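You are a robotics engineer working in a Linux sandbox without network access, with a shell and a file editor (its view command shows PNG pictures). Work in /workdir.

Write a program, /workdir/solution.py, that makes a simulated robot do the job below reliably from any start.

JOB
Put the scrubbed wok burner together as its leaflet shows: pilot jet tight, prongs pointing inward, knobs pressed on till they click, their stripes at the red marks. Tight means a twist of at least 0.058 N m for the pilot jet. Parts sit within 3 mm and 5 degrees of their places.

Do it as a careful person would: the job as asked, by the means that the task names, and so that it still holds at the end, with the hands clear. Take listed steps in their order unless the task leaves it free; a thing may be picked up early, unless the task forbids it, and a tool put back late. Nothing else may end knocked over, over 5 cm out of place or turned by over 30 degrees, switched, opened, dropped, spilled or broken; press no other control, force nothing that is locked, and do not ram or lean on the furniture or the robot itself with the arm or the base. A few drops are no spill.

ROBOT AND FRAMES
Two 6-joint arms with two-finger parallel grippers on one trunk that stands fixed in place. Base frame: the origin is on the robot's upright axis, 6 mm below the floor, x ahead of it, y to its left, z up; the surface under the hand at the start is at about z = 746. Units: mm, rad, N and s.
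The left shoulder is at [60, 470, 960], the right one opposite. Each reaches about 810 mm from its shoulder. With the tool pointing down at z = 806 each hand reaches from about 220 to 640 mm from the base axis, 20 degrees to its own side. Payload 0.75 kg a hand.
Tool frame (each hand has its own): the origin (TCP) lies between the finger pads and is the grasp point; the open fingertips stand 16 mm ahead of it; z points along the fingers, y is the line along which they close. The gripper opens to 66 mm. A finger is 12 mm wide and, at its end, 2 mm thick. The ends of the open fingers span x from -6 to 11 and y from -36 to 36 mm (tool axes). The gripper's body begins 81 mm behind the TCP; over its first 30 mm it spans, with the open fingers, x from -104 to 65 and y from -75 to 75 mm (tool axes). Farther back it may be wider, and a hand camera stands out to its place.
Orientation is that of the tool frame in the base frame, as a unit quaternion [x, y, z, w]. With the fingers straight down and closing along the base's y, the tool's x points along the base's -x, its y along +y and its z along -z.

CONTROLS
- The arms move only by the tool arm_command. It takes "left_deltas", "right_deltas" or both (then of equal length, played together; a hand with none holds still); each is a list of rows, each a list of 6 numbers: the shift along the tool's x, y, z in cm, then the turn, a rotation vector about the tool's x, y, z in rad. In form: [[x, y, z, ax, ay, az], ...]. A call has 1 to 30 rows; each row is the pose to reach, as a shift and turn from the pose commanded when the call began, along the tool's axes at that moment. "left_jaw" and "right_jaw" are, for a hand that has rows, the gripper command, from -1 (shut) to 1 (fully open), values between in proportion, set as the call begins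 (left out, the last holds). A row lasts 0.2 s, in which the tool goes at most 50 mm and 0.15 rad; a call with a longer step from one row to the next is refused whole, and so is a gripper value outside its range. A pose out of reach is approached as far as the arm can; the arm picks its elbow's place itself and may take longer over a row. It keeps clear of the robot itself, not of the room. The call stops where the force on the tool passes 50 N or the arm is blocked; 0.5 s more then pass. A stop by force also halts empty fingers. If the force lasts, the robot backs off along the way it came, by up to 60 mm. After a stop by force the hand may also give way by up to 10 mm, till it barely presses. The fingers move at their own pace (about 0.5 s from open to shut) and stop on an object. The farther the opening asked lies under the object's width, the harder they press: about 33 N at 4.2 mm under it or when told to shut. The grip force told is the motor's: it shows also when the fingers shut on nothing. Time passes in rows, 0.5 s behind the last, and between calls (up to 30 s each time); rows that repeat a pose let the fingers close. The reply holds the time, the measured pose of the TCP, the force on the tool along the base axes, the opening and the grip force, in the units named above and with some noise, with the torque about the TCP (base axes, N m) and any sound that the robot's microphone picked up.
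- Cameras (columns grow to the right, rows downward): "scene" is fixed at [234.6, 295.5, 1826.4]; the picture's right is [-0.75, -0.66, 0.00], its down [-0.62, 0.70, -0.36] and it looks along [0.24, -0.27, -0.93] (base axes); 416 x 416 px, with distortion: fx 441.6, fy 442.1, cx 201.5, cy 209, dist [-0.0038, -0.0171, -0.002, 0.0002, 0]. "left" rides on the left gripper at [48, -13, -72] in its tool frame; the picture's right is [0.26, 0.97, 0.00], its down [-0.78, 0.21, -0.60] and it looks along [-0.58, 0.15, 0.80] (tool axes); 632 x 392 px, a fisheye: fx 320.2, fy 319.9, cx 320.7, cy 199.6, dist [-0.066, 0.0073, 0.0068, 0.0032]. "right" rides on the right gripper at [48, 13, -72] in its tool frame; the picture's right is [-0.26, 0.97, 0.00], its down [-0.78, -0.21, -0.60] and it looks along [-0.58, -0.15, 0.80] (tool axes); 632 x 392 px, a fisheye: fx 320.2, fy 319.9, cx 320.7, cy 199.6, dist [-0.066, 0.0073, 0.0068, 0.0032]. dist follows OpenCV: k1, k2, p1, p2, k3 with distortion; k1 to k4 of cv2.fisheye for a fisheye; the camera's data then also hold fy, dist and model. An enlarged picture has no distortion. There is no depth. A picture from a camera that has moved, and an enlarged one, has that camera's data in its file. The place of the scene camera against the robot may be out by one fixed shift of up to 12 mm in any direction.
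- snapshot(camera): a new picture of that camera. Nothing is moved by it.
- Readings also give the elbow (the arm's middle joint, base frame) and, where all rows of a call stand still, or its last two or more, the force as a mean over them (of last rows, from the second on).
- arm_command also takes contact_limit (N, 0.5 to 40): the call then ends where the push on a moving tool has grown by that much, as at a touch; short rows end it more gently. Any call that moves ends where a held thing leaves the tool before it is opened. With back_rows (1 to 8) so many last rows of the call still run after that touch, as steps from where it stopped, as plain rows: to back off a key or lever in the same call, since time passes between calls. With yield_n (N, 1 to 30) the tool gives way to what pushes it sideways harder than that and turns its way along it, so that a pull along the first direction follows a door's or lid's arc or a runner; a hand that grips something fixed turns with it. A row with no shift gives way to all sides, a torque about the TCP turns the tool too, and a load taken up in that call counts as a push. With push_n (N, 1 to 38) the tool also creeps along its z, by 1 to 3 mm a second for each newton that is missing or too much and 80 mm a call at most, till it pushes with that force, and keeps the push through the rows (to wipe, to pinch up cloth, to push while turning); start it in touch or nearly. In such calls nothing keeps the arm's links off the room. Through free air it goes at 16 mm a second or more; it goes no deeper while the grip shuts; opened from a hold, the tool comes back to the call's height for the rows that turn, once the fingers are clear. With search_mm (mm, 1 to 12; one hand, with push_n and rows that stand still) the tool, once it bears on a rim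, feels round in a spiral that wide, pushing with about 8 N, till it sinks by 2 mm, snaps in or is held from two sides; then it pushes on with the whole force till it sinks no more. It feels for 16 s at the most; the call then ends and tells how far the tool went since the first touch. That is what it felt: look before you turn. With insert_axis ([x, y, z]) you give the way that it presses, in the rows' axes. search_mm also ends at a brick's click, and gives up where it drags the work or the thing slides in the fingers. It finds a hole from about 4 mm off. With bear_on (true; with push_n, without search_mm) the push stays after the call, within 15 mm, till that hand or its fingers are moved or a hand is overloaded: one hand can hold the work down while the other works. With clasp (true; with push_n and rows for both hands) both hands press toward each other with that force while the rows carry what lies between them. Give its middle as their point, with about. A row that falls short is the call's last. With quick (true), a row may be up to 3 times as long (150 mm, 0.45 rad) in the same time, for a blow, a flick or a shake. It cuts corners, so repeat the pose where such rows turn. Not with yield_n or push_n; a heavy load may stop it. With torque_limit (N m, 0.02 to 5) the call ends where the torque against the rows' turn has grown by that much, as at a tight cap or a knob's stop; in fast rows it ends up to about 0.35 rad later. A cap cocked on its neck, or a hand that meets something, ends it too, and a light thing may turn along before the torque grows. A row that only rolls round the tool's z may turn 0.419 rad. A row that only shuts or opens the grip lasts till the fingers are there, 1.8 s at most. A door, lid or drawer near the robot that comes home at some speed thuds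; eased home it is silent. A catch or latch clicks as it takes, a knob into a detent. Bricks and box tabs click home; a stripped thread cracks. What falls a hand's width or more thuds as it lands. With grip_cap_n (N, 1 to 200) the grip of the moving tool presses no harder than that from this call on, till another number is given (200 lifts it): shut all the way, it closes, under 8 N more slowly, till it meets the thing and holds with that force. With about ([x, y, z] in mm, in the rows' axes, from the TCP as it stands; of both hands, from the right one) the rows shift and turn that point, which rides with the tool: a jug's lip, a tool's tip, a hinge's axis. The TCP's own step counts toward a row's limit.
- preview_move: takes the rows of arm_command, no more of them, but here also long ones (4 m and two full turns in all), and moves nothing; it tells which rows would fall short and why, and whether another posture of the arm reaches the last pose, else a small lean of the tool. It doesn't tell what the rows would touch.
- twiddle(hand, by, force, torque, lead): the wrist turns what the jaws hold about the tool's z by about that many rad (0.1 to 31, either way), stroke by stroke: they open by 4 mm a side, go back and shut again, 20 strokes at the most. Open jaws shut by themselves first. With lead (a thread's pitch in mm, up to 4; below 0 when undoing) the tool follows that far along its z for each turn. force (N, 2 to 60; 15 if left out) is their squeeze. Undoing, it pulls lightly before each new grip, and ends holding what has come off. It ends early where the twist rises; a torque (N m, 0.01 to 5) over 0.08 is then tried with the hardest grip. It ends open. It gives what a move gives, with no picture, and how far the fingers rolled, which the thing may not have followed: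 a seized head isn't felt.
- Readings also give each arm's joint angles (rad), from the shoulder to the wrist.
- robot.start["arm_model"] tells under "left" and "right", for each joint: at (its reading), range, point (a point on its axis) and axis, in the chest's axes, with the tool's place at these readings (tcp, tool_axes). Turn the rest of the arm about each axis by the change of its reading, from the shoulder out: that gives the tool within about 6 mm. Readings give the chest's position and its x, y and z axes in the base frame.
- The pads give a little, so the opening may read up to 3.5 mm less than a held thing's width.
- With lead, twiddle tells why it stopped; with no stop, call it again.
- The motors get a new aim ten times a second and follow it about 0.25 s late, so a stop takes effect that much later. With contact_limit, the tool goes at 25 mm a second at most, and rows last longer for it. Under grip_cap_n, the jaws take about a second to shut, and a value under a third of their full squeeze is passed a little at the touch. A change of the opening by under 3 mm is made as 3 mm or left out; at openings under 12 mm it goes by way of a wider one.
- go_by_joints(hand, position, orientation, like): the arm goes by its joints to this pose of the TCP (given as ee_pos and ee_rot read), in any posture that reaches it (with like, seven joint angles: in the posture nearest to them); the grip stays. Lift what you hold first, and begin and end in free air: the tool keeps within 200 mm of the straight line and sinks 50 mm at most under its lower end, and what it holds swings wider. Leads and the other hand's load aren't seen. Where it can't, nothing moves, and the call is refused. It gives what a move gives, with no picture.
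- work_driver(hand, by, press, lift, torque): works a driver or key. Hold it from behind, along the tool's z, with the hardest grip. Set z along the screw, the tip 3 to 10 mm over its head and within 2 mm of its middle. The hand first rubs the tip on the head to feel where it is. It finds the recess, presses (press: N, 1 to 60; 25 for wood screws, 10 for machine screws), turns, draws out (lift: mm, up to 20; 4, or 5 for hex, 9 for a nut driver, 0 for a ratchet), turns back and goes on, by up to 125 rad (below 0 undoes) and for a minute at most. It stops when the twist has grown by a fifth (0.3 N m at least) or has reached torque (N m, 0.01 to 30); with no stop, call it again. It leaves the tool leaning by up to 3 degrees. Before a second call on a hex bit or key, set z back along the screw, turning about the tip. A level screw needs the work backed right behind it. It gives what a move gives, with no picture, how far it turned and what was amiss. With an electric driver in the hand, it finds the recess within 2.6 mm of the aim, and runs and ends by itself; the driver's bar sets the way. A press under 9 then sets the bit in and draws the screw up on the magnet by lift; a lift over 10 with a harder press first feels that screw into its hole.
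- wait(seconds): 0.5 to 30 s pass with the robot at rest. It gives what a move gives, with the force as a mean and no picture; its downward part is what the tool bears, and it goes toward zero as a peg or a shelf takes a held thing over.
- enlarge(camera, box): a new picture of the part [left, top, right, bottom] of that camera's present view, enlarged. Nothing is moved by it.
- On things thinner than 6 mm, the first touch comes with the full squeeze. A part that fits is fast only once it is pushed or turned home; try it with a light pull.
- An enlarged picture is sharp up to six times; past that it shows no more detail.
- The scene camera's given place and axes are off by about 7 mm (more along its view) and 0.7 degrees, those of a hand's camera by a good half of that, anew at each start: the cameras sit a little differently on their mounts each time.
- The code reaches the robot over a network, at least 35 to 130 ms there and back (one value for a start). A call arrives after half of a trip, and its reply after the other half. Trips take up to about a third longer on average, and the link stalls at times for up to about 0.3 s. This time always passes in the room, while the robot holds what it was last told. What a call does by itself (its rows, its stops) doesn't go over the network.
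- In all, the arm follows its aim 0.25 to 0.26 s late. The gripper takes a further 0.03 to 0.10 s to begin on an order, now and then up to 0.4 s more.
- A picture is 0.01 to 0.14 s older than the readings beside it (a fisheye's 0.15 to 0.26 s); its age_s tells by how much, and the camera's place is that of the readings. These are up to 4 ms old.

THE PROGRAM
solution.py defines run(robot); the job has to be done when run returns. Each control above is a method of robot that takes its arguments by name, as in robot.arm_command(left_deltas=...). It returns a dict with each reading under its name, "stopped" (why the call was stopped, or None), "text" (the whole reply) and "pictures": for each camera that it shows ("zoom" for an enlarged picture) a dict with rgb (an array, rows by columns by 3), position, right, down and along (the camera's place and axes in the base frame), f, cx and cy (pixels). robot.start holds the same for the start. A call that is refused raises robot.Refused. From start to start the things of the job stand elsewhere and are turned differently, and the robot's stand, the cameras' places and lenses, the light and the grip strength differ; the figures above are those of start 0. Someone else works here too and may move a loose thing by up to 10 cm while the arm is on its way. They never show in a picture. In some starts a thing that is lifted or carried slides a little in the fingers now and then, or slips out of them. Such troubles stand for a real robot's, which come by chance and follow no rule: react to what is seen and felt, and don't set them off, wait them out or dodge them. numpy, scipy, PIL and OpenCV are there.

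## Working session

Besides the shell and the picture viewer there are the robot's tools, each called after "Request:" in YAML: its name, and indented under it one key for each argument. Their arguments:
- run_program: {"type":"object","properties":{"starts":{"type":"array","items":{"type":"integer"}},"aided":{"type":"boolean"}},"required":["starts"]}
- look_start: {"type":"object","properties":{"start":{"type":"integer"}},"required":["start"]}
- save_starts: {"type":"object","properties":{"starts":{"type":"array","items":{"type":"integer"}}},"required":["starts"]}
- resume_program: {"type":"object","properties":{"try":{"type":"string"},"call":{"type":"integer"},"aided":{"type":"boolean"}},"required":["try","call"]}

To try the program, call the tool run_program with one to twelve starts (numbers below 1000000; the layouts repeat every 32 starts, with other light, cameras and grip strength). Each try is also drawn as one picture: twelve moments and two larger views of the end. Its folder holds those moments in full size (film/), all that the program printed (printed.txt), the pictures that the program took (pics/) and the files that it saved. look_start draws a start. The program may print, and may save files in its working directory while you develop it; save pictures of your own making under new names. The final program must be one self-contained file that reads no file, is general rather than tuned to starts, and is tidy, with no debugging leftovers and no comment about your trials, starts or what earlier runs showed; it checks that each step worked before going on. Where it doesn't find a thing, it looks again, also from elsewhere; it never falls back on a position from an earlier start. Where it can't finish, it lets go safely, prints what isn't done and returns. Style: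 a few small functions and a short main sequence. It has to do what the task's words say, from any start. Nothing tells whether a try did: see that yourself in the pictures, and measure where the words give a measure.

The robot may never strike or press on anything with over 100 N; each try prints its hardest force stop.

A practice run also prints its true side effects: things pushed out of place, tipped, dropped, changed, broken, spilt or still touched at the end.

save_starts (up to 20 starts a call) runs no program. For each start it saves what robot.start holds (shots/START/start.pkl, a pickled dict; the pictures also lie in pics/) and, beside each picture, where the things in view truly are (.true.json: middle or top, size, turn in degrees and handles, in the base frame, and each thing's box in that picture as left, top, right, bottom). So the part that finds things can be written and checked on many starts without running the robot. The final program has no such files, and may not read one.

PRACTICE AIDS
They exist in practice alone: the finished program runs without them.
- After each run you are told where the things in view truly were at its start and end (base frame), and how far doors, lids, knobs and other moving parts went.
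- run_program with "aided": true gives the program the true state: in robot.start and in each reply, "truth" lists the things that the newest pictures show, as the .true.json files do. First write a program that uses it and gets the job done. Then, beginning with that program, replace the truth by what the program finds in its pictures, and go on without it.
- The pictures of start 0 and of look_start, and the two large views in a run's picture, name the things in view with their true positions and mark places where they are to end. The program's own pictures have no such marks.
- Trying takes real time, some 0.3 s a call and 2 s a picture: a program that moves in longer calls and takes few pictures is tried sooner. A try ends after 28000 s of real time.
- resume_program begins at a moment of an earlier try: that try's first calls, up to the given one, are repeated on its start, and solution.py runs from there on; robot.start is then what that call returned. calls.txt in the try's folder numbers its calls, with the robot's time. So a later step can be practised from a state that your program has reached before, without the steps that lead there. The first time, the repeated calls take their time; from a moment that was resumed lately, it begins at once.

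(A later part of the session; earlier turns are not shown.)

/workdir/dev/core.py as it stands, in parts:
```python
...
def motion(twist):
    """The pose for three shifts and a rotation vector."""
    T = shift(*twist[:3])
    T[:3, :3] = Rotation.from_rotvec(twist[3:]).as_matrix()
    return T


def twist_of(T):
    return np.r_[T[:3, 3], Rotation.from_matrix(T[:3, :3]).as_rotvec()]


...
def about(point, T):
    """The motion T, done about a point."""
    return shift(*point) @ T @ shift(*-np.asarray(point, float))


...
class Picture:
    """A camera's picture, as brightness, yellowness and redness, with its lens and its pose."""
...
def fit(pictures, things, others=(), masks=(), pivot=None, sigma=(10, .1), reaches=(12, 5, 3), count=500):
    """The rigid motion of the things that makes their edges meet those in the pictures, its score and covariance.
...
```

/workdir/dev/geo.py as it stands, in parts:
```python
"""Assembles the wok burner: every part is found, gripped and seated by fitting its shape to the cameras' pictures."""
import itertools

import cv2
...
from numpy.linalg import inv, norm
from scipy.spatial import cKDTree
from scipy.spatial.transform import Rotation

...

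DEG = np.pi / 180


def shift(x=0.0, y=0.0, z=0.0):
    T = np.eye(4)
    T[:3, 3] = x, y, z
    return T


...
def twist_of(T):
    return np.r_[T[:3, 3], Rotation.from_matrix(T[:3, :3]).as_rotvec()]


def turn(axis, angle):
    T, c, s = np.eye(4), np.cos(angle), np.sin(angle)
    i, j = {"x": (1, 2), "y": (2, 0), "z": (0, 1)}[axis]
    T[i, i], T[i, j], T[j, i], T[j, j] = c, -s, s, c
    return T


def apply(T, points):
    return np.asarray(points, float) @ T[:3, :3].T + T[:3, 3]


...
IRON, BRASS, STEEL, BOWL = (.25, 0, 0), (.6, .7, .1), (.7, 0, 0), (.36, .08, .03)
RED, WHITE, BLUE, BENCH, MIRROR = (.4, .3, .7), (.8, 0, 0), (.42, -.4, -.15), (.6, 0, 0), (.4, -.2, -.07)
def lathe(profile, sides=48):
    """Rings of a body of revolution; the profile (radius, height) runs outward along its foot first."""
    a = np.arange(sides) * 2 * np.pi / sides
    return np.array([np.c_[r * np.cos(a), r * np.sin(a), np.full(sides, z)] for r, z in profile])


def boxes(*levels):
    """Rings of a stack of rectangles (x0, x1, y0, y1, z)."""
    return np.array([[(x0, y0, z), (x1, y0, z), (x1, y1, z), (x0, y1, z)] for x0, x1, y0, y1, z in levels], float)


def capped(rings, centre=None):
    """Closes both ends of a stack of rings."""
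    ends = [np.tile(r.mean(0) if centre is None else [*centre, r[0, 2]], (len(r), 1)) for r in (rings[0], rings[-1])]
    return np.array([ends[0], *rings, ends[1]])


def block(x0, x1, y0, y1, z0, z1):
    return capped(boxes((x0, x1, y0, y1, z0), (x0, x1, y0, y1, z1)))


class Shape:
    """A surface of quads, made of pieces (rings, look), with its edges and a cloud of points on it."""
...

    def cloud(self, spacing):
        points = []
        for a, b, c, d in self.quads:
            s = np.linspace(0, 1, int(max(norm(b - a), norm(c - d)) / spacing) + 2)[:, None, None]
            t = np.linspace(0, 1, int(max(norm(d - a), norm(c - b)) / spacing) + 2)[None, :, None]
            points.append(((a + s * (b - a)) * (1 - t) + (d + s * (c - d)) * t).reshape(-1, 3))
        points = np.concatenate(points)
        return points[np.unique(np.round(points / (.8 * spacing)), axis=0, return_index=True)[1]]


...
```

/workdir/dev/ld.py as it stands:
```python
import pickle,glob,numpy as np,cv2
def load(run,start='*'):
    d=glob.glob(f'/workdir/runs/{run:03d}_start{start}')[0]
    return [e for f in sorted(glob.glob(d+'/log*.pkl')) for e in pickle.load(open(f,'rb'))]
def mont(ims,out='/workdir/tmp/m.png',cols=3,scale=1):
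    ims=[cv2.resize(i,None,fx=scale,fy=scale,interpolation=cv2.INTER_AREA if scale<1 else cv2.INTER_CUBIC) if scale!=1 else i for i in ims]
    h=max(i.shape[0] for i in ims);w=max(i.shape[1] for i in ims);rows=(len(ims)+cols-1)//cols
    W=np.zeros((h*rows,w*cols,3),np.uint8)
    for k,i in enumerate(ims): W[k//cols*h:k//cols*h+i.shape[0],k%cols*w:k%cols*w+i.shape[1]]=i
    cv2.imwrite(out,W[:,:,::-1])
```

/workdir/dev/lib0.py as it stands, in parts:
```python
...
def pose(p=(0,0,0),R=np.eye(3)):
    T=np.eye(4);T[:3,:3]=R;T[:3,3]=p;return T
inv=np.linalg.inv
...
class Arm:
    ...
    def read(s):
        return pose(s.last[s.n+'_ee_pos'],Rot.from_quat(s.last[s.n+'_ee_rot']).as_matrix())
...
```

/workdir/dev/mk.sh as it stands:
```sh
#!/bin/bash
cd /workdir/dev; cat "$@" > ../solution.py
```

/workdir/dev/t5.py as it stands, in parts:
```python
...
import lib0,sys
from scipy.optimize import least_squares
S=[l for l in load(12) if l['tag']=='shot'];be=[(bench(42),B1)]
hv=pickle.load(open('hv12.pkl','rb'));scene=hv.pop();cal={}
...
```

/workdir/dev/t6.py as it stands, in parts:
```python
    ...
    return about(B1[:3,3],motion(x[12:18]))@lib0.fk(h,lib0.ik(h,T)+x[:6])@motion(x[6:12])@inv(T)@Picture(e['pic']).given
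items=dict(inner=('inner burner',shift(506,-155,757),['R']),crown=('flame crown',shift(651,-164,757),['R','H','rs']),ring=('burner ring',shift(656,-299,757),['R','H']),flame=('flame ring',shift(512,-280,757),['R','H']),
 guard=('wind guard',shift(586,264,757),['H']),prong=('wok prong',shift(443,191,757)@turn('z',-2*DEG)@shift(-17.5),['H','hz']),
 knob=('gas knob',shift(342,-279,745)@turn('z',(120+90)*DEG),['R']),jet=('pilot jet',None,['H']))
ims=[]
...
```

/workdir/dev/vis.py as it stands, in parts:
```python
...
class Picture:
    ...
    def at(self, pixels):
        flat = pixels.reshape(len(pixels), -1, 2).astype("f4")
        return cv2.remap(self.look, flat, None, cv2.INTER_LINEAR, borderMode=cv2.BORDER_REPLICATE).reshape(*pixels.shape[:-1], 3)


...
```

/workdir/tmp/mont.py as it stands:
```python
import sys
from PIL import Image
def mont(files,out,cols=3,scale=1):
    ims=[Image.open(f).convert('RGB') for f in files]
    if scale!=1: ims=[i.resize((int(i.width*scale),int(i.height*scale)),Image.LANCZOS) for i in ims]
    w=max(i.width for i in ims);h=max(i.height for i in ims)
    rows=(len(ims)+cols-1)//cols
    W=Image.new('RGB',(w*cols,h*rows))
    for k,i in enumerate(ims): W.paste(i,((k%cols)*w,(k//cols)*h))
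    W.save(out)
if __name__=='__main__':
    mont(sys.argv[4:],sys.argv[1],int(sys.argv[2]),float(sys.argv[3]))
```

View /workdir/tmp/m.png

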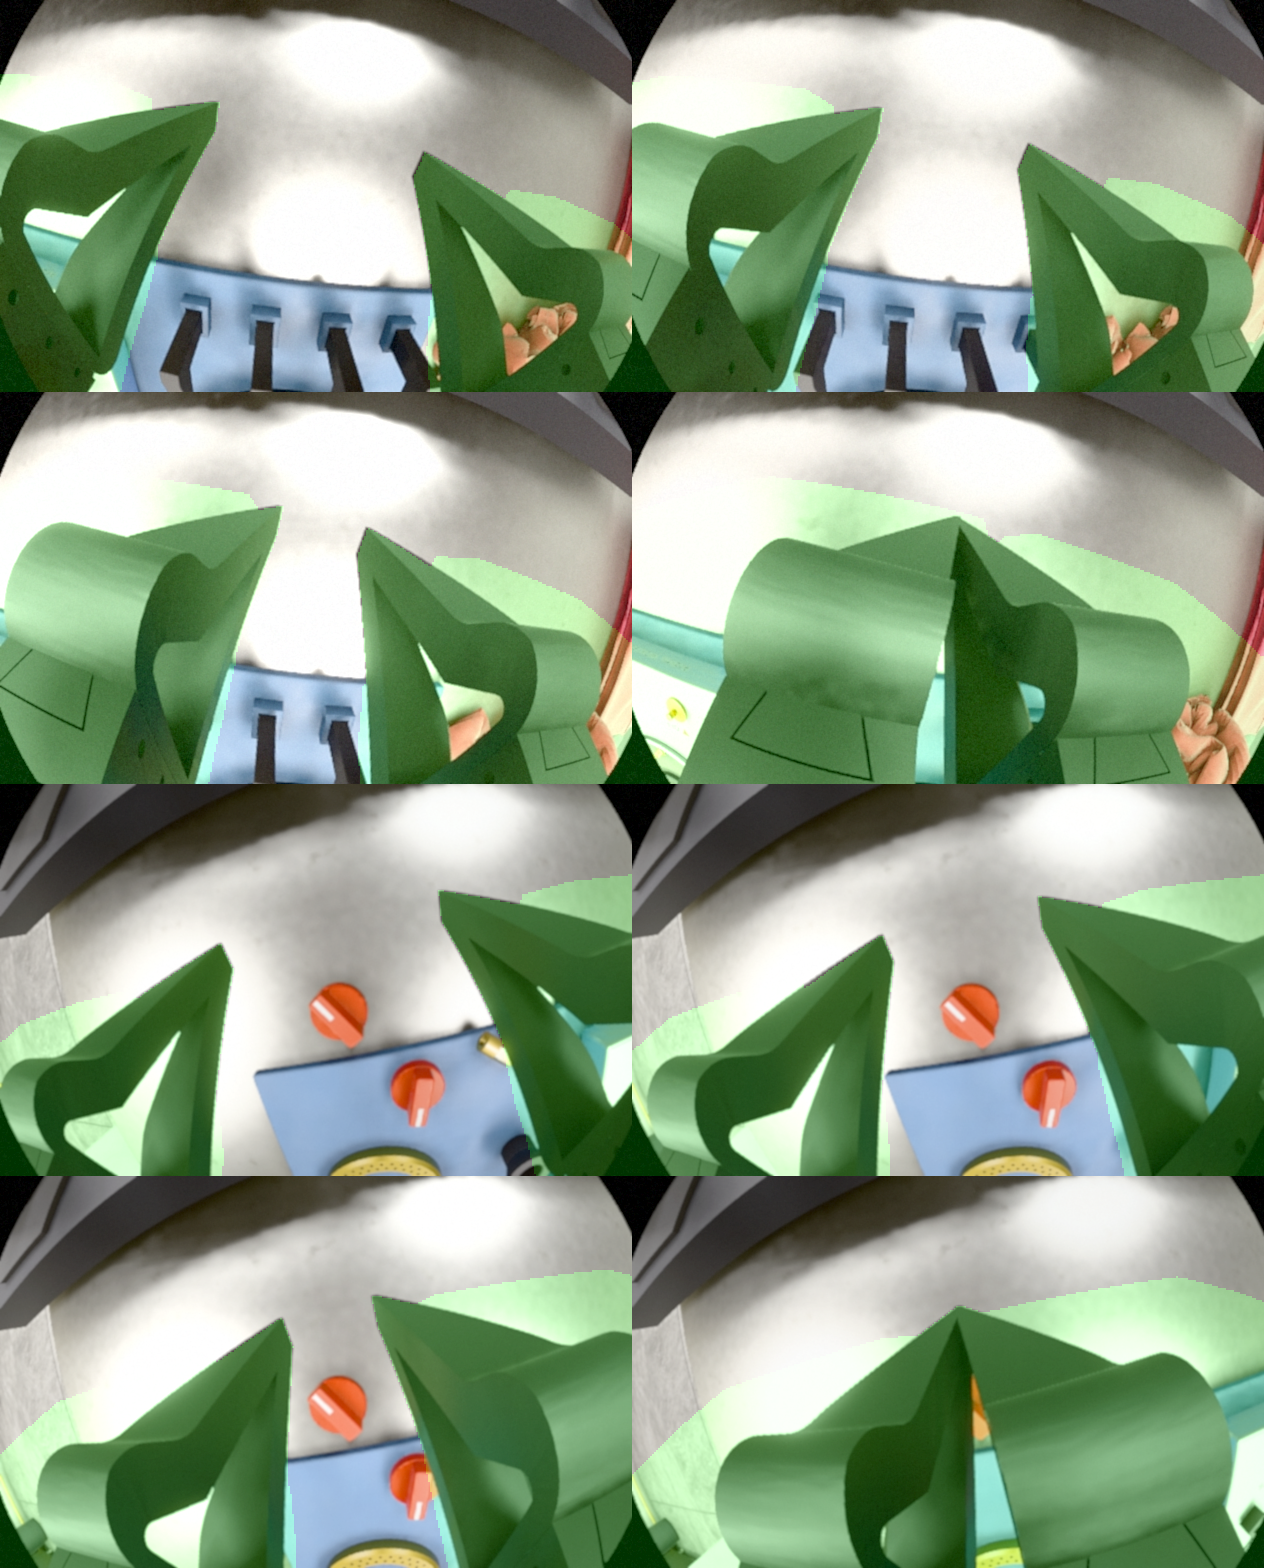

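```bash
mkdir -p /workdir/src; cd /workdir/src
cp ../dev/geo.py 1geo.py; cp ../dev/vis.py 3vis.py
python3 - <<'E'
s=open('1geo.py').read()
s=s.replace('''def turn(axis, angle):
    T, c, s = np.eye(4), np.cos(angle), np.sin(angle)
    i, j = {"x": (1, 2), "y": (2, 0), "z": (0, 1)}[axis]
    T[i, i], T[i, j], T[j, i], T[j, j] = c, -s, s, c
    return T
''','''def turn(axis, angle):
    T, c, s = np.tile(np.eye(4), np.shape(angle) + (1, 1)), np.cos(angle), np.sin(angle)
    i, j = {"x": (1, 2), "y": (2, 0), "z": (0, 1)}[axis]
    T[..., i, i], T[..., i, j], T[..., j, i], T[..., j, j] = c, -s, s, c
    return T


def spins(count):
    return turn("z", np.arange(count) * 2 * np.pi / count)
''').replace('''    return np.asarray(points, float) @ T[:3, :3].T + T[:3, 3]
''','''    return np.asarray(points, float) @ T[:3, :3].T + T[:3, 3]
''').replace('DEG = np.pi / 180\n','DEG, ORIGIN = np.pi / 180, np.eye(4)\n').replace('import itertools\n','from functools import lru_cache\n').replace('    def cloud(self','    @lru_cache(None)\n    def cloud(self').replace('from scipy.spatial import cKDTree\n','from scipy.optimize import least_squares\n')
s=s.replace('''    return np.r_[T[:3, 3], Rotation.from_matrix(T[:3, :3]).as_rotvec()]''','''    return np.concatenate([T[..., :3, 3], Rotation.from_matrix(T[..., :3, :3]).as_rotvec()], -1)''')
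open('1geo.py','w').write(s)
E
cat > 2parts.py <<'E'
# ---------------------------------------------------------------- the burner, its parts and the gripper
# The world frame lies in the middle of the burner, on the deck of its body, with x pointing away from the knobs.

BOARD_TOP, TABLE_TOP = -45, -57
SOCKETS = [turn("z", a * DEG) @ shift(-101) for a in (-135, 135, -45, 45)]
HOLDERS = [shift(-146, 178.5 + 52 * k, BOARD_TOP) for k in range(4)]
STUD, SHAFTS = shift(-64), [shift(-131, 50), shift(-131, -50)]


def sleeve(T, height):
    outer, inner = (-14.6, 14.6, -10.6, 10.6), (-10.6, 10.6, -6.6, 6.6)
    return apply(T, boxes((*outer, -3), (*outer, height), (*inner, height), (*inner, -3)))


def patch(*corners):
    return capped(np.array([corners], float))[1:]


BODY = Shape((lathe([(73, 1), (0, 1)]), BOWL), (lathe([(77, -3), (77, 5.5), (75.5, 7), (73, 7), (73, 1)]), STEEL),
             (lathe([(31, 1), (31, 6.5), (29.5, 8), (27, 8), (27, 1)], 32), IRON),
             (lathe([(8.7, 1), (8.7, 16.5), (7.2, 18), (3.8, 18)], 24), BRASS), (lathe([(3.8, 18), (0, 18)], 24), IRON),
             (apply(STUD, lathe([(6, 1), (6, 2.8), (3, 2.8), (3, 10.6), (2, 12.3), (0, 12.3)], 16)), BRASS),
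             *[(apply(T, lathe([(11, -3), (11, 3.2), (2.9, 3.2), (2.9, 13.3), (2.1, 14.4), (0, 14.4)], 24)), BRASS) for T in SHAFTS],
             *[(apply(T, patch((20.8, 0, .05), (28, -4.3, .05), (28, 4.3, .05))), RED) for T in SHAFTS],
             *[(sleeve(T, 16), IRON) for T in SOCKETS])
CASING = Shape((block(-158, 107.5, -108, 108, BOARD_TOP, 0), STEEL))
BOARD = Shape((block(-180, 160, -370, 370, TABLE_TOP, BOARD_TOP), BLUE), *[(sleeve(T, 14), BLUE) for T in HOLDERS])
TABLE = Shape((block(-450, 350, -700, 700, TABLE_TOP - 30, TABLE_TOP), BENCH))
SURROUNDINGS = [(CASING, ORIGIN), (BOARD, ORIGIN), (TABLE, ORIGIN)]


def mirrored(rings, opening, look):
    rings = capped(np.array(rings, float)) + [0, opening / 2 + .2, 0]
    return (rings, look), ((rings * [1, -1, 1])[:, ::-1], look)


@lru_cache(None)
def fingertips(opening):
    return Shape(*mirrored([[(-15.1, 3.45, -25), (20.85, 3.45, -25), (16.3, 19.7, -25), (-11, 19.7, -25)],
                            [(-1.43, 0, 16), (8.8, 0, 16), (8.2, 1.8, 16), (-1, 1.8, 16)]], opening, (0, 0, 0)))


@lru_cache(None)
def knuckles(opening):
    return Shape(*mirrored(boxes((-30, 27, 5, 28, -72), (-23, 27, 4, 27, -46), (-21, 27, 4, 25, -38), (-16, 21, 3, 20, -24)), opening, IRON))


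PALM = Shape(*[(block(*b), IRON) for b in ((-21, 24, -75, 75, -100, -72), (-66, 24, -32, 32, -200, -97),
                                           (-113, -65, -28, 28, -140, -95), (40, 66, -27, 27, -95, -69))])


def grips(point, heading, reach, width, opening, steepest=60, penalty=0):
    """Tool poses, in a part's frame, that pinch it at a point, from all the slants about the closing line."""
    slants = np.arange(-steepest, steepest + 1, 5) * DEG
    return [dict(pose=shift(*point) @ turn("z", heading * DEG) @ turn("y", np.pi + slant) @ flip @ shift(-3.6, 0, -reach),
                 width=width, opening=opening, penalty=penalty) for slant in slants for flip in spins(2)]


class Kind:
    """A sort of part: its shape and grips, how deep it enters its seat, and how it shows from above."""

    def __init__(self, name, shape, grips, depth, round=True):
        self.name, self.shape, self.grips, self.depth, self.round = name, shape, grips, depth, round
        self.alike = spins(36 if round else 1)


JET = Kind("pilot jet", Shape((lathe([(0, 0), (3.2, 0)], 16), IRON), (lathe([(3.2, 0), (7.5, 0), (7.5, 11.6), (0, 11.6)], 24), BRASS),
                              (lathe([(7.5, 11.6), (7.5, 29.8), (3.5, 34.6), (0, 34.6)], 6), BRASS),
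                              (lathe([(3.9, 34), (3.9, 39), (2.2, 40), (0, 40)], 16), BRASS)),
           grips((0, 0, 22), 0, 14, 14, 30, 95), 9.5)
INNER = Kind("inner burner", Shape((lathe([(9.5, 0), (16, 0), (16, 19.8), (21, 34.2), (21, 40), (12.8, 40), (11.85, 39), (11.85, 20),
                                           (9.5, 20), (9.5, 0)], 32), IRON)), grips((0, 0, 36), 0, 8, 42, 60), 17)
CROWN = Kind("flame crown", Shape((lathe([(0, 0), (11.2, 0), (11.2, 7.2), (21, 7.2), (21, 18.3), (16.5, 22.2), (0, 23)], 32), BRASS)),
             grips((0, 0, 14), 0, 13, 42, 60), 7)
RING = Kind("burner ring", Shape((lathe([(33.8, 0), (51, 0), (53, 2), (53, 24), (51, 26), (36, 26), (36, 31.6), (34.5, 33), (32, 33),
                                         (32, 1.8), (33.8, 0)]), IRON)), grips((0, 42, 20), 0, 10, 22, 40), 7)
FLAME = Kind("flame ring", Shape((lathe([(38.8, 0), (53, 0), (53, 12.8), (50.6, 16), (36.8, 16), (36.8, 2), (38.8, 0)]), BRASS)),
             grips((0, 44.5, 10.5), 0, 12, 17, 36), 7)
GUARD = Kind("wind guard", Shape((lathe([(78, 46), (78, 1.7), (79.5, 0), (81.2, 0), (81.2, 46)], 64), MIRROR),
                                 (lathe([(81.2, 46), (78, 46)], 64), WHITE)), grips((0, 79.5, 38), 0, 8, 4, 18), 7)
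PRONG_SIDE = np.array([(-10, 0), (10, 0), (10, 55), (45, 55), (45, 64), (0, 82), (-10, 82)])
PRONG = Kind("wok prong", Shape((apply(turn("x", np.pi / 2), capped(np.array([np.insert(PRONG_SIDE, 2, y, 1) for y in (-6, 6)], float),
                                                                    (0, 65))), IRON)),
             grips((4, 0, 68), 0, 6, 12, 30, 70) + grips((24, 0, 64), 0, 10, 12, 30, 70, 1) + grips((17.5, 0, 60), 90, 10, 55, 66, 70, 2),
             16, False)
KNOB = Kind("gas knob", Shape((lathe([(0, 0), (18, 0), (18, 11.9), (0, 11.9)], 32), RED),
                              (capped(boxes((-18, 18, -6.1, 6.1, 11.9), (-18.2, 18.2, -4.9, 4.9, 29.5))), RED),
                              (patch((2.6, -1.6, 29.55), (18.2, -1.6, 29.55), (18.2, 1.6, 29.55), (2.6, 1.6, 29.55)), WHITE)),
            grips((0, 0, 21), 0, 12, 11, 30, 90) + grips((0, 0, 17), 90, 12, 36, 54, 90, 3), 11, False)


E
cat > 4kin.py <<'E'
# ---------------------------------------------------------------- the arms' geometry

UPPER_ARM, FOREARM, HAND, CROOK = 305.94, 300., 199.8, .1974
LOWEST, HIGHEST = np.array([-2, -.9, .26, -2.95, .2, -2.95]), np.array([2, 1.2 + CROOK, 2.3, 2.95, 2.12, 2.95])


def forward(q):
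    """The tool's pose, seen from the shoulder, for the joint angles q."""
    a, b, c, d, e, f = np.moveaxis(np.asarray(q), -1, 0)
    return (turn("z", a) @ turn("y", b) @ shift(z=UPPER_ARM) @ turn("y", c) @ shift(z=FOREARM)
            @ turn("z", d) @ turn("y", e) @ turn("z", f) @ shift(z=HAND))


def backward(T):
    """The joint angles for tool poses seen from the shoulder; the elbow is straight where they are out of reach."""
    w = T[..., :3, 3] - HAND * T[..., :3, 2]
    waist = np.arctan2(w[..., 1], w[..., 0])
    elbow = np.arccos(np.clip(((w * w).sum(-1) - UPPER_ARM ** 2 - FOREARM ** 2) / (2 * UPPER_ARM * FOREARM), -1, 1))
    shoulder = np.arctan2(norm(w[..., :2], axis=-1), w[..., 2]) - np.arctan2(FOREARM * np.sin(elbow), UPPER_ARM + FOREARM * np.cos(elbow))
    M = turn("y", -shoulder - elbow) @ turn("z", -waist) @ T
    return np.stack([waist, shoulder, elbow, np.arctan2(M[..., 1, 2], M[..., 0, 2]), np.arccos(np.clip(M[..., 2, 2], -1, 1)),
                     np.arctan2(M[..., 2, 1], -M[..., 2, 0])], -1)


def strain(q):
    """How awkward postures are: infinite past the joints' limits, and growing toward them."""
    slack = np.minimum(q - LOWEST, HIGHEST - q)
    cost = (np.maximum(1 - slack / [.1, .12, .4, .2, .2, .2], 0) ** 2) @ [1, 3, 6, 2, 2, 2] + 6 * np.maximum(.8 - q[..., 4], 0) ** 2
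    return np.where(slack.min(-1) > 0, cost, np.inf)


E
cat > plan0.py <<'E'
class Terrain:
    """The heights of all that stands on the table, on a grid."""
    CELL, CORNER, CELLS = 2, np.array([-500, -700]), np.array([450, 700])

    def __init__(self, things):
        x, y = np.meshgrid(*[c + self.CELL * np.arange(n) for c, n in zip(self.CORNER, self.CELLS)], indexing="ij")
        leaflet, deck, board = (x > 195) & (abs(y) < 260), (abs(x + 25) <= 133) & (abs(y) <= 108), (abs(x + 10) <= 170) & (abs(y) <= 370)
        self.exact = np.select([leaflet, deck, board], [300, 0, BOARD_TOP], TABLE_TOP).astype("f4")
        for shape, T in [(BODY, ORIGIN), (BOARD, ORIGIN), *things]:
            points = apply(T, shape.cloud(1.7))
            np.maximum.at(self.exact, self.cells(points), points[:, 2])
        self.near, self.wide = [cv2.dilate(self.exact, cv2.getStructuringElement(cv2.MORPH_ELLIPSE, (n, n))) for n in (3, 11)]

    def cells(self, points):
        index = np.clip(np.rint((points[..., :2] - self.CORNER) / self.CELL), 0, self.CELLS - 1).astype(int)
        return index[..., 0], index[..., 1]

    def gap(self, poses, points, heights):
        """How far the points, carried to each of the poses, stay above the heights."""
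        p = points @ np.swapaxes(poses[..., :3, :3], -1, -2) + poses[..., None, :3, 3]
        return (p[..., 2] - heights[self.cells(p)]).min(-1)

    def crowding(self, poses, opening):
        """How closely tool poses pass the things around them: infinite where they would touch."""
        tips, rest = fingertips(opening).cloud(5), np.r_[knuckles(opening).cloud(12), PALM.cloud(12)]
        rest = rest[rest[:, 2] > -142]
        near = np.minimum(self.gap(poses, tips, self.near), self.gap(poses, rest, self.near) - 4)
        wide = np.minimum(self.gap(poses, tips, self.wide), self.gap(poses, rest, self.wide) - 14)
        return np.where(near > 0, np.clip(-wide / 5, 0, 2), np.inf)


def options(arm, kind, poses, terrain):
    """For each grip, the cost of holding a part with it in the best of these poses, and that pose."""
    tools = poses[:, None] @ np.array([g["pose"] for g in kind.grips])
    slant = np.arccos(np.clip(-tools[..., 2, 2], -1, 1))
    cost = strain(arm.solve(tools)) + 3 * slant ** 2 - tools[..., 2, 0] + [g["penalty"] / 2 for g in kind.grips]
    cost[slant > 72 * DEG] = np.inf
    for k, grip in enumerate(kind.grips):
        ranked = np.argsort(cost[:, k])
        cost[ranked[12:], k] = np.inf
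        open_ = np.isfinite(cost[:, k])
        cost[open_, k] += terrain.crowding(tools[open_, k], grip["opening"])
    return cost.min(0), poses[cost.argmin(0)]
E
cat 1geo.py 2parts.py 3vis.py 4kin.py plan0.py > /tmp/core.py
cat > /tmp/p1.py <<'E'
from core import *
import json,time,sys
np.set_printoptions(suppress=True,linewidth=200,precision=1)
class A:
    def __init__(s,n,W): s.name=n;s.base=W@shift(60,470 if n=='L' else -470,960)
    def solve(s,T): return backward(inv(s.base)@T)
def layout(s):
    seen={}
    for c in ['scene','left','right']:
        for th in json.load(open(f'/workdir/shots/{s}/pics/000_{c}.true.json'))['things']: seen[(th['name'],tuple(th['centre']))]=th
    b=[t for t in seen.values() if 'body' in t['name']][0]
    W=inv(shift(*b['centre'][:2],b['foot_top_z'][0]+45)@turn('z',(b['yaw']+90)*DEG)@shift(17.5));P=[]
    for k in (JET,INNER,CROWN,RING,FLAME,GUARD,KNOB):
        for t in seen.values():
            if t['name']==k.name:
                T=shift(*t['centre'])@turn('z',(t['yaw']+90)*DEG)@turn('y',np.pi/2*(k is JET))@shift(*-k.shape.middle);P.append([k,W@T])
    return W,P+[[PRONG,T] for T in HOLDERS]
SEATS=[(JET,STUD@shift(z=10)),(INNER,shift(z=1)),(CROWN,shift(z=34)),(RING,shift(z=1)),(FLAME,shift(z=31)),(GUARD,ORIGIN)]+[(PRONG,T) for T in SOCKETS]+[(KNOB,T@shift(z=3)) for T in SHAFTS]
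if __name__=='__main__':
  for s in range(32):
    W,P=layout(s);arms=[A('L',W),A('R',W)];done=[];o=[];t0=time.time()
    for kind,seat in SEATS:
        best=(np.inf,);bp=(np.inf,);bk=(np.inf,)
        for p in P:
            if p[0] is not kind or any(p is d for d in done): continue
            ter=Terrain([(k.shape,T) for k,T in P if T is not p[1]])
            for a in arms:
                c1,_=options(a,kind,p[1]@kind.alike,ter);c2,_=options(a,kind,seat@kind.alike,ter)
                f=lambda c:(c.min(),a.name,c.argmin(),p)
                best=min(best,f(c1+c2),key=lambda x:x[0]);bp=min(bp,f(c2),key=lambda x:x[0]);bk=min(bk,f(c1),key=lambda x:x[0])
            last=p
        def d(b):
            if len(b)==1: return 'XXXX'
            g=kind.grips[b[2]];return '%s%02d%s%s%.0f'%(b[1],round(np.degrees(np.arccos(-g['pose'][2,2]))),'u' if g['pose'][2,0]>0 else 'd','.~=#'[g['penalty']],b[0])
        o.append('%-7s'%d(best) if len(best)>1 else '['+d(bk)+'>'+d(bp)+']')
        p=best[3] if len(best)>1 else last;p[1]=seat;done.append(p)
    print('%2d'%s,' '.join(o),flush=True)
  print(time.time()-t0)
E
cd /tmp; OMP_NUM_THREADS=1 python3 p1.py
```

```text
 0 R65u.4  [R15u.-0>L30u.0] [R45d.5>L30u.0] [R40u.1>XXXX] [R10u.-0>XXXX] L15u.0  L35u=3  L50d~10 L05d.0  L30d=5  [R10u.-0>L10u.-0] R25u.1 
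 1 R50u.4  R40u.2  R35u.1  [R10u.-0>XXXX] [R10u.-0>XXXX] L20u.1  L35u=3  [L10u.-0>R45u=3] L10d.1  L35d=5  R45u.3  R10u.-0
 2 [XXXX>R20u.0] R30u.1  R30u.1  [R10u.-0>XXXX] [R10u.-0>XXXX] L30u.2  L40u=6  [L10u.-0>R35d=3] L15d.1  L40d=6  R25u.3  R05u.0 
 3 [XXXX>R20u.0] R30u.1  R30u.1  [R15u.-0>XXXX] [R10u.-0>XXXX] L30u.2  L40u=5  [L10u.-0>R30d=2] L15d.1  L35d=6  R30u.2  R05u.-0
 4 R50u.4  R45u.3  R35u.2  [R25u.0>XXXX] [R10u.-0>XXXX] L15u.0  L30u=3  L45d~9  L00d.0  L25d=4  R30d#8  R05u.0 
 5 R45u.4  R35u.2  R35u.1  [R20u.0>XXXX] [R10u.-0>XXXX] L10u.-0 L35u=4  L45d~7  L00d.0  L25d=4  R35u.2  R00d.0 
 6 R65u.4  [R10u.-0>L45u.1] [R40u.4>L40u.1] [R25u.0>XXXX] [R10u.-0>XXXX] L30u.2  L50u=8  [L10u.-0>R60u=7] L15u.0  L40u=5  L40u.3  R35u.1 
 7 R60u.5  R45u.5  R40u.4  [R40u.2>XXXX] [R10u.-0>XXXX] L20u.0  L35u=4  L50d~11 L05d.0  L35u=5  R45u.3  R10u.0 
 8 [R95u.1>L30u.0] R60d.14 R50d.12 [R45u.2>XXXX] [R10u.-0>XXXX] L30u.2  L45u=7  [L10u.-0>R60u=7] L15d.1  L40d=7  [R10u.-0>L10u.-0] R20u.0 
 9 R70u.7  R55u.8  R45d.9  [R15u.-0>XXXX] [R10u.-0>XXXX] L35u.3  L50u=10 [L10u.-0>R50d=5] L20u.0  L40u=5  [R10u.-0>L10u.-0] R25u.0 
10 R60u.4  L40u.5  R50d.9  [R20u.0>XXXX] [R10u.-0>XXXX] L10u.-0 L30u=3  L40u~4  L05u.-0 L20d=3  [R10u.-0>L10u.-0] R30u.3 
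11 R65u.5  R25u.0  R25u.0  [R10u.-0>XXXX] [R10u.-0>XXXX] L35u.3  L50u=8  [L10u.-0>R35u=2] L20d.1  L50u=7  R15u.1  R05u.-0
12 R65u.5  R40u.5  R40u.4  [R10u.-0>XXXX] [R10u.-0>XXXX] L10u.-0 L25u=2  L40u~5  L05u.-0 L20d=3  [R10u.-0>L10u.-0] R15u.0 
13 R50u.4  R50u.9  R45u.7  [R35u.1>XXXX] [R10u.-0>XXXX] L30u.2  L40u=5  [L10u.-0>R55u=5] L15d.1  L40d=6  R50u.6  R15u.-0
14 R70u.5  L35u.3  R50d.13 [R25u.0>XXXX] [R10u.-0>XXXX] L10u.-0 L30u=3  L45d~7  L00d.0  L25d=4  [R10u.-0>L10u.-0] R20u.0 
15 R70u.6  R50u.7  R45u.5  [R15u.0>XXXX] [R10u.-0>XXXX] L20u.0  L35u=3  [L10u.-0>R50u=4] L05d.0  L30d=5  [R10u.-0>L10u.-0] R15u.0 
16 R50u.4  R40u.3  R40u.2  [R20u.0>XXXX] [R10u.-0>XXXX] L25u.1  L40u=4  [L10u.-0>R45u=3] L10d.1  L35d=5  R45u.3  R10u.-0
17 L50u.4  R60d.16 R50d.12 [R25u.0>XXXX] [R10u.-0>XXXX] L15u.0  L30u=3  L45d~10 L00d.0  L25d=4  [R10u.-0>L10u.-0] R20u.0 
18 L70u.5  R25u.0  R25u.0  [R10u.-0>XXXX] [R10u.-0>XXXX] L30u.3  L45u=7  [L10u.-0>R25d=2] L15d.1  L50u=7  R15u.0  R05u.2 
19 R70u.6  R45u.3  R35u.2  [R10u.-0>XXXX] [R10u.-0>XXXX] L20u.1  L35u=3  [L10u.-0>R40d=3] L10d.1  L30d=5  R30d#15 R20u.1 
20 [XXXX>L20u.0] R35u.1  R35u.1  [R20u.0>XXXX] [R10u.-0>XXXX] L15u.0  L30d=5  L50d~11 L05d.0  L35u=4  R30u.1  R05u.-0
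21 R70u.6  R30u.1  R30u.1  [R10u.-0>XXXX] [R10u.-0>XXXX] L25u.1  L40u=5  [L10u.-0>R35u=2] L10d.1  L40u=5  R20u#5  R05u.0 
22 R50u.4  R40u.2  R35u.2  [R15u.-0>XXXX] [R10u.-0>XXXX] L10u.-0 L25d=4  L45d~7  L00d.0  L30u=4  R35u.7  R00d.0 
23 L50u.4  R40u.4  R40u.2  [R20u.0>XXXX] [R10u.-0>XXXX] L15u.0  L30u=3  L50d~10 L05d.0  L30d=5  L40u.3  R05u.0 
24 R50u.4  L30u.3  R50d.10 [R30u.0>XXXX] [R10u.-0>XXXX] L05u.-0 L25u=2  L30d~5  L10u.-0 L10d=3  L35d.4  R25u.0 
25 R70u.5  R40u.2  R35u.1  [R15u.-0>XXXX] [R10u.-0>XXXX] L25u.1  L40u=4  [L10u.-0>R40d=3] L10d.1  L35d=5  R30d#8  R15u.-0
26 R65u.8  R50u.9  [XXXX>L25u.0] [R25u.0>XXXX] [R10u.-0>XXXX] L10u.-0 L30u=3  L45d~7  L00d.0  L25d=4  [R10u.-0>L10u.-0] R15u.0 
27 [R90u.1>R20u.0] R35u.1  R35u.1  [R40u.1>XXXX] [R10u.-0>XXXX] [L30d.1>R25u.1] [L10u.-0>R55d~14] [L10u.-0>R40u=2] L50u.6  [L10u.-0>R10d.0] R20u.0  R05u.-0
28 R50d.6  R60d.14 R50d.12 [R35u.1>XXXX] [R10u.-0>XXXX] L20u.1  L35u=3  [L10u.-0>R60u=6] L05d.0  L30d=5  [R10u.-0>L10u.-0] R20d.3 
29 L70u.5  L35u.3  [R30u.1>L15u.-0] [R45u.5>XXXX] [R10u.-0>XXXX] L05u.-0 L25u=2  L35d~5  L10u.-0 L15d=3  L30d#8  R40u.3 
30 R55u.5  [R10u.-0>L40u.2] R55d.16 [R35u.1>XXXX] [R10u.-0>XXXX] L30u.2  L45u=7  [L10u.-0>R70u=12] L15d.1  L40d=7  [R10u.-0>L10u.-0] R25u.0 
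31 R65u.6  R30u.1  R40u.6  [R25u.0>XXXX] [R10u.-0>XXXX] L50u.10 [L10u.-0>R55d~8] [L10u.-0>R40u=2] L30d.3  [L10u.-0>R20u.0] R15u.-0 R10u.-0
2.168761730194092
```

```bash
cd /workdir/dev; cat > t9.py <<'E'
import sys;sys.path.insert(0,'/tmp')
from core import *
from ld import *
np.set_printoptions(suppress=True,linewidth=200,precision=2)
S=[l for l in load(12) if l['tag']=='shot']
hv=pickle.load(open('hv12.pkl','rb'));scene=hv.pop()
def reading(s):
    n=s['hand'];T=shift(*s[n+'_ee_pos']);T[:3,:3]=Rotation.from_quat(s[n+'_ee_rot']).as_matrix();return T
print({k:v for k,v in S[0].items() if k not in('pic','cmd')});print({k:v for k,v in S[1]['pic'].items() if k!='rgb'})
for hand,i,sd in (('left',1,1),('right',11,-1)):
    p=Picture(S[i]['pic']);p.pose=inv(reading(S[i]))@p.given;n=p.pose
    M,s,_=fit([p],[(fingertips(66),ORIGIN)],masks=[(knuckles(66),ORIGIN)],pivot=p.pose[:3,3],sigma=(4,.005),reaches=(40,30,20,10,5,3));mount=inv(M)@p.pose
    print(hand,s,mount[:3,3]-n[:3,3],twist_of(M)[3:]/DEG)
    D=[h for h in hv if h[0]==hand];sh=shift(60,470*sd,960)
    q=np.array([backward(inv(sh)@h[1]) for h in D]);C=np.array([h[3] for h in D])@inv(mount)
    for ts,tr in ((.01,.0001),(.01,.005),(1,.005)):
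        def res(x):
            tool=about(mount[:3,3],motion(np.r_[0,0,0,x[9:12]]))@shift(*x[6:9]) if 0 else about([3,0,16],motion(x[6:12]))
            d=twist_of(shift(0,0,-50)@inv(shift(*x[12:15])@sh@forward(q+x[:6])@tool)@C@shift(0,0,50))/[.5,.5,.5,.004,.004,.004]
            return np.r_[d.ravel(),x[:6]/.04,x[6:9]/ts,x[9:12]/tr,x[12:15]/10]
        s=least_squares(res,np.zeros(15),loss='soft_l1');r=s.fun[:6*len(D)].reshape(-1,6)
        print(len(D),'rms mm',r[:,:3].std(0)*.5,'deg',r[:,3:].std(0)*.004/DEG,'dq',s.x[:6]/DEG,'tool',s.x[6:9],s.x[9:12]/DEG,'W',s.x[12:15])
E
OMP_NUM_THREADS=1 python3 t9.py
```

```text
{'tag': 'shot', 'hand': 'left', 'cam': 'left', 'stopped': None, 'text': "time: 7.1\nleft_ee_pos: [296.6, 254.5, 876.5]\nleft_ee_rot: [-0.002, 0.975, 0.006, -0.223]\nleft_wrist_force: [-3.2, 2.5, 0.4]\nleft_mean force: [-2.38, 1.94, 0.34]\nleft_ft_torque: [0.04, 0.04, -0.04]\nleft_opening: 66.0\nleft_grasp_force: 0.1\nleft_joint angles: [0.592, 0.298, 0.0, 1.887, 0.243, 1.353, 0.494]\nleft_elbow: [180.1, 388.8, 1229.0]\nright_ee_pos: [249.1, -399.5, 997.8]\nright_ee_rot: [-0.002, 1.0, -0.001, -0.006]\nright_wrist_force: [2.4, 1.6, 1.6]\nright_mean force: [1.82, 1.03, 1.14]\nright_ft_torque: [-0.06, 0.09, -0.02]\nright_opening: 66.0\nright_grasp_force: 0.0\nright_joint angles: [0.353, -0.496, 0.0, 2.251, 0.003, 1.4, 0.349]\nright_elbow: [-24.9, -501.2, 1252.0]\nleft joints allow a turn about the tool's z of: [3.491, -2.443]\nchest position: [0.0, -0.0, 959.9]\nchest axes: [[1.0, 0.0, 0.0], [0.0, 1.0, 0.0], [0.0, 0.0, 1.0]]", 'time': 7.1, 'left_ee_pos': [296.6, 254.5, 876.5], 'left_ee_rot': [-0.002, 0.975, 0.006, -0.223], 'left_wrist_force': [-3.2, 2.5, 0.4], 'left_mean force': [-2.38, 1.94, 0.34], 'left_ft_torque': [0.04, 0.04, -0.04], 'left_opening': 66.0,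 'left_grasp_force': 0.1, 'left_joint angles': [0.592, 0.298, 0.0, 1.887, 0.243, 1.353, 0.494], 'left_elbow': [180.1, 388.8, 1229.0], 'right_ee_pos': [249.1, -399.5, 997.8], 'right_ee_rot': [-0.002, 1.0, -0.001, -0.006], 'right_wrist_force': [2.4, 1.6, 1.6], 'right_mean force': [1.82, 1.03, 1.14], 'right_ft_torque': [-0.06, 0.09, -0.02], 'right_opening': 66.0, 'right_grasp_force': 0.0, 'right_joint angles': [0.353, -0.496, 0.0, 2.251, 0.003, 1.4, 0.349], 'right_elbow': [-24.9, -501.2, 1252.0], "left joints allow a turn about the tool's z of": [3.491, -2.443], 'chest position': [0.0, -0.0, 959.9], 'chest axes': [[1.0, 0.0, 0.0], [0.0, 1.0, 0.0], [0.0, 0.0, 1.0]], 'truth': [{'name': 'inner burner', 'centre': [506.0, -155.0, 777.0], 'size': [42.0, 42.0, 40.0], 'yaw': -92.0, 'tilt': 0, 'foot_top_z': [757.0, 797.0]}, {'name': 'flame crown', 'centre': [651.0, -164.0, 769.0], 'size': [42.0, 42.0, 23.0], 'yaw': 26.0, 'tilt': 0, 'foot_top_z': [757.0, 780.0]}, {'name': 'burner ring', 'centre': [656.0, -299.0, 774.0], 'size': [106.0, 106.0, 33.0], 'yaw': 84.0, 'tilt': 0, 'foot_top_z': [757.0, 790.0]}, {'name': 'flame ring', 'centre': [512.0, -280.0, 765.0], 'size': [106.0, 106.0, 16.0], 'yaw': -92.0, 'tilt': 0, 'foot_top_z': [757.0, 773.0]}, {'name': 'wind guard', 'centre': [586.0, 264.0, 780.0], 'size': [162.0, 162.0, 46.0], 'yaw': 170.0, 'tilt': 0, 'foot_top_z': [757.0, 803.0]}, {'name': 'wok prong', 'centre': [448.0, 347.0, 798.0], 'size': [12.0, 55.0, 82.0], 'yaw': -92.0, 'tilt': 0, 'foot_top_z': [757.0, 839.0]}, {'name': 'wok prong', 'centre': [446.0, 295.0, 798.0], 'size': [12.0, 55.0, 82.0], 'yaw': -92.0, 'tilt': 0, 'foot_top_z': [757.0, 839.0]}, {'name': 'wok prong', 'centre': [445.0, 243.0, 798.0], 'size': [12.0, 55.0, 82.0], 'yaw': -92.0, 'tilt': 0, 'foot_top_z': [757.0,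 839.0]}, {'name': 'wok prong', 'centre': [443.0, 191.0, 798.0], 'size': [12.0, 55.0, 82.0], 'yaw': -92.0, 'tilt': 0, 'foot_top_z': [757.0, 839.0]}, {'name': 'pilot jet', 'centre': [396.0, -173.0, 765.0], 'size': [15.0, 15.0, 40.0], 'yaw': 48.0, 'tilt': 90, 'foot_top_z': [757.0, 772.0]}, {'name': 'gas knob', 'centre': [405.0, -238.0, 772.0], 'size': [36.0, 38.0, 30.0], 'yaw': -106.0, 'tilt': 0, 'foot_top_z': [757.0, 787.0]}, {'name': 'gas knob', 'centre': [342.0, -279.0, 760.0], 'size': [36.0, 38.0, 30.0], 'yaw': 120.0, 'tilt': 0, 'foot_top_z': [745.0, 775.0]}, {'name': 'wok burner body', 'centre': [548.0, 9.0, 789.0], 'size': [220.0, 285.0, 63.0], 'yaw': -92.0, 'tilt': 0, 'foot_top_z': [757.0, 820.0]}, {'name': 'burner board', 'centre': [555.0, 9.0, 758.0], 'size': [740.0, 340.0, 26.0], 'yaw': -92.0, 'tilt': 0, 'foot_top_z': [745.0, 771.0]}, {'name': 'staff t-shirt', 'centre': [520.0, 542.0, 789.0], 'corners': [[601.0, 439.0, 747.0], [586.0, 616.0, 806.0], [431.0, 616.0, 748.0], [451.0, 397.0, 752.0]], 'top_z': 889.0, 'own_corners': [[425.0, 536.0, 750.0], [531.0, 561.0, 747.0], [436.0, 416.0, 757.0], [452.0, 604.0, 746.0]], 'lies_open': 0.12, 'neck': [630.0, 507.0, 750.0]}], 'what': 'finger'}
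{'position': array([284.8, 239.9, 962.4]), 'right': array([-0.23,  0.97,  0.12]), 'down': array([0.96, 0.2 , 0.2 ]), 'along': array([ 0.17,  0.16, -0.97]), 'f': 371.3, 'cx': 317.5, 'cy': 314.8, 'age_s': 0.194}
left 0.8282103551038771 [-4.24  2.52 -0.78] [-0.28 -0.54  0.36]
5 rms mm [0.14 0.14 0.14] deg [0.07 0.11 0.03] dq [-1.19 -0.14  0.17  2.99 -1.79  4.38] tool [-0.  0.  0.] [-0.  0.  0.] W [-2.55 -0.03 -2.44]
5 rms mm [0.17 0.1  0.14] deg [0.05 0.08 0.04] dq [-1.17 -0.17  0.18  2.93 -1.84  4.41] tool [-0.  0.  0.] [-0.03  0.14  0.03] W [-2.74  0.02 -2.76]
5 rms mm [0.14 0.09 0.13] deg [0.05 0.08 0.04] dq [-1.18 -0.2   0.18  2.94 -1.82  4.39] tool [-0.14  0.08  0.15] [-0.03  0.15  0.03] W [-2.74  0.19 -2.9 ]
right 0.8449550010086575 [-3.33 -3.62  6.46] [ 0.25 -0.   -0.47]
10 rms mm [0.23 0.16 0.3 ] deg [0.17 0.13 0.09] dq [ 0.08  0.08 -0.35 -0.53  0.57  2.95] tool [ 0. -0.  0.] [-0. -0.  0.] W [-0.35  0.82 -0.65]
10 rms mm [0.25 0.16 0.29] deg [0.13 0.14 0.08] dq [-0.02  0.01 -0.17 -0.58  0.53  2.86] tool [ 0. -0. -0.] [-0.14 -0.07  0.04] W [-0.75  2.06 -0.33]
10 rms mm [0.23 0.17 0.28] deg [0.12 0.14 0.08] dq [-0.03  0.   -0.17 -0.58  0.56  2.86] tool [ 0.18 -0.24  0.14] [-0.16 -0.09  0.03] W [-0.87  2.44 -0.23]
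```

```bash
cd /workdir; python3 - <<'E'
import pickle,numpy as np,json
np.set_printoptions(suppress=True,precision=2,linewidth=200)
for s in range(0,32,3):
    d=pickle.load(open(f'shots/{s}/start.pkl','rb'));p=d['pictures']['scene']
    print(s,p['position'],p['along'],p['f'],d['left_ee_pos'],d['right_ee_pos'],d['chest position'],d['left_opening'])
print(d['pictures']['left']['right'].tolist(),d['pictures']['left']['position'].tolist())
names=set()
for s in range(32):
    for c in ['scene','left','right']:
        for t in json.load(open(f'shots/{s}/pics/000_{c}.true.json'))['things']:
            if t['name'] not in names: names.add(t['name']);print(s,t)
E
python3 tmp/mont.py tmp/m.png 4 1.1 shots/{2,11,14,19,24,26,27,29}/pics/000_scene.png
```

```text
0 [ 234.6  295.5 1826.4] [ 0.24 -0.27 -0.93] 441.6 [325.3, 136.8, 1029.3] [331.4, -119.4, 987.6] [0.1, 0.1, 960.1] 66.0
3 [ 209.2  134.1 1825.7] [ 0.27 -0.2  -0.94] 483.2 [347.3, 56.8, 982.1] [343.0, -238.1, 1045.6] [-0.1, 0.1, 960.0] 66.0
6 [ 351.9  267.6 1792.2] [ 0.15 -0.18 -0.97] 410.1 [327.0, 133.1, 988.7] [267.6, -108.3, 1072.2] [0.1, -0.1, 959.9] 66.0
9 [ 159.2   58.1 1773.5] [ 0.34 -0.03 -0.94] 454.2 [326.8, 133.8, 1022.1] [356.7, -216.7, 1062.4] [0.1, 0.1, 960.0] 65.9
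12 [ 259.5   74.5 1860.4] [ 0.16 -0.01 -0.99] 474.4 [333.6, 113.7, 1015.0] [337.5, -100.7, 1008.2] [0.1, -0.0, 960.0] 66.0
15 [ 244.6  225.1 1859.4] [ 0.19 -0.26 -0.95] 423.6 [330.8, 121.9, 1016.6] [382.1, -165.4, 982.8] [-0.0, -0.1, 959.9] 66.0
18 [ 266.6   96.1 1863.2] [ 0.14 -0.12 -0.98] 415.1 [344.6, 71.8, 1027.0] [294.6, -194.5, 1117.6] [0.0, -0.0, 960.1] 66.1
21 [ 280.9   64.  1845.6] [ 0.12 -0.09 -0.99] 408.1 [338.9, 95.5, 1041.8] [295.5, -193.8, 1101.5] [-0.1, 0.0, 960.1] 66.1
24 [  146.  -1010.6  1541.1] [ 0.24  0.8  -0.55] 565.6 [360.7, 209.7, 1013.3] [327.3, -129.7, 1034.7] [0.2, 0.1, 960.0] 66.0
27 [ 298.3  142.1 1801.3] [ 0.17 -0.24 -0.95] 431.1 [350.7, 26.0, 973.0] [334.9, -298.3, 1009.8] [0.0, -0.1, 960.2] 66.0
30 [ 218.8  262.5 1803.4] [ 0.3  -0.26 -0.92] 484.3 [319.0, 151.1, 1013.9] [265.9, -111.9, 1076.0] [0.1, -0.1, 959.9] 66.0
[-0.2547, 0.9669, 0.0143] [271.8, 137.1, 1086.3]
0 {'name': 'inner burner', 'centre': [555.0, -95.0, 778.0], 'size': [42.0, 42.0, 40.0], 'yaw': -130.0, 'tilt': 0, 'foot_top_z': [758.0, 798.0], 'box': [197, 156, 213, 175]}
0 {'name': 'flame crown', 'centre': [686.0, -102.0, 769.0], 'size': [42.0, 42.0, 23.0], 'yaw': 67.0, 'tilt': 0, 'foot_top_z': [758.0, 781.0], 'box': [163, 129, 179, 144]}
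0 {'name': 'burner ring', 'centre': [756.0, -280.0, 774.0], 'size': [106.0, 106.0, 33.0], 'yaw': 89.0, 'tilt': 13, 'foot_top_z': [744.0, 803.0], 'box': [176, 66, 214, 98]}
0 {'name': 'flame ring', 'centre': [587.0, -191.0, 766.0], 'size': [106.0, 106.0, 16.0], 'yaw': -84.0, 'tilt': 0, 'foot_top_z': [758.0, 774.0], 'box': [201, 120, 239, 156]}
0 {'name': 'wind guard', 'centre': [638.0, 335.0, 781.0], 'size': [162.0, 162.0, 46.0], 'yaw': -84.0, 'tilt': 0, 'foot_top_z': [758.0, 804.0], 'box': [24, 230, 97, 299]}
0 {'name': 'wok prong', 'centre': [440.0, 399.0, 799.0], 'size': [12.0, 55.0, 82.0], 'yaw': -84.0, 'tilt': 0, 'foot_top_z': [758.0, 840.0], 'box': [84, 330, 111, 350]}
0 {'name': 'pilot jet', 'centre': [398.0, -81.0, 753.0], 'size': [15.0, 15.0, 40.0], 'yaw': -167.0, 'tilt': 90, 'foot_top_z': [746.0, 761.0], 'box': [238, 204, 253, 215]}
0 {'name': 'gas knob', 'centre': [414.0, -138.0, 761.0], 'size': [36.0, 38.0, 30.0], 'yaw': -106.0, 'tilt': 0, 'foot_top_z': [746.0, 776.0], 'box': [248, 181, 263, 199]}
0 {'name': 'wok burner body', 'centre': [586.0, 78.0, 789.0], 'size': [220.0, 285.0, 63.0], 'yaw': -84.0, 'tilt': 0, 'foot_top_z': [758.0, 821.0], 'box': [83, 144, 221, 271]}
0 {'name': 'burner board', 'centre': [593.0, 79.0, 759.0], 'size': [740.0, 340.0, 26.0], 'yaw': -84.0, 'tilt': 0, 'foot_top_z': [746.0, 772.0], 'box': [3, 84, 277, 368]}
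```

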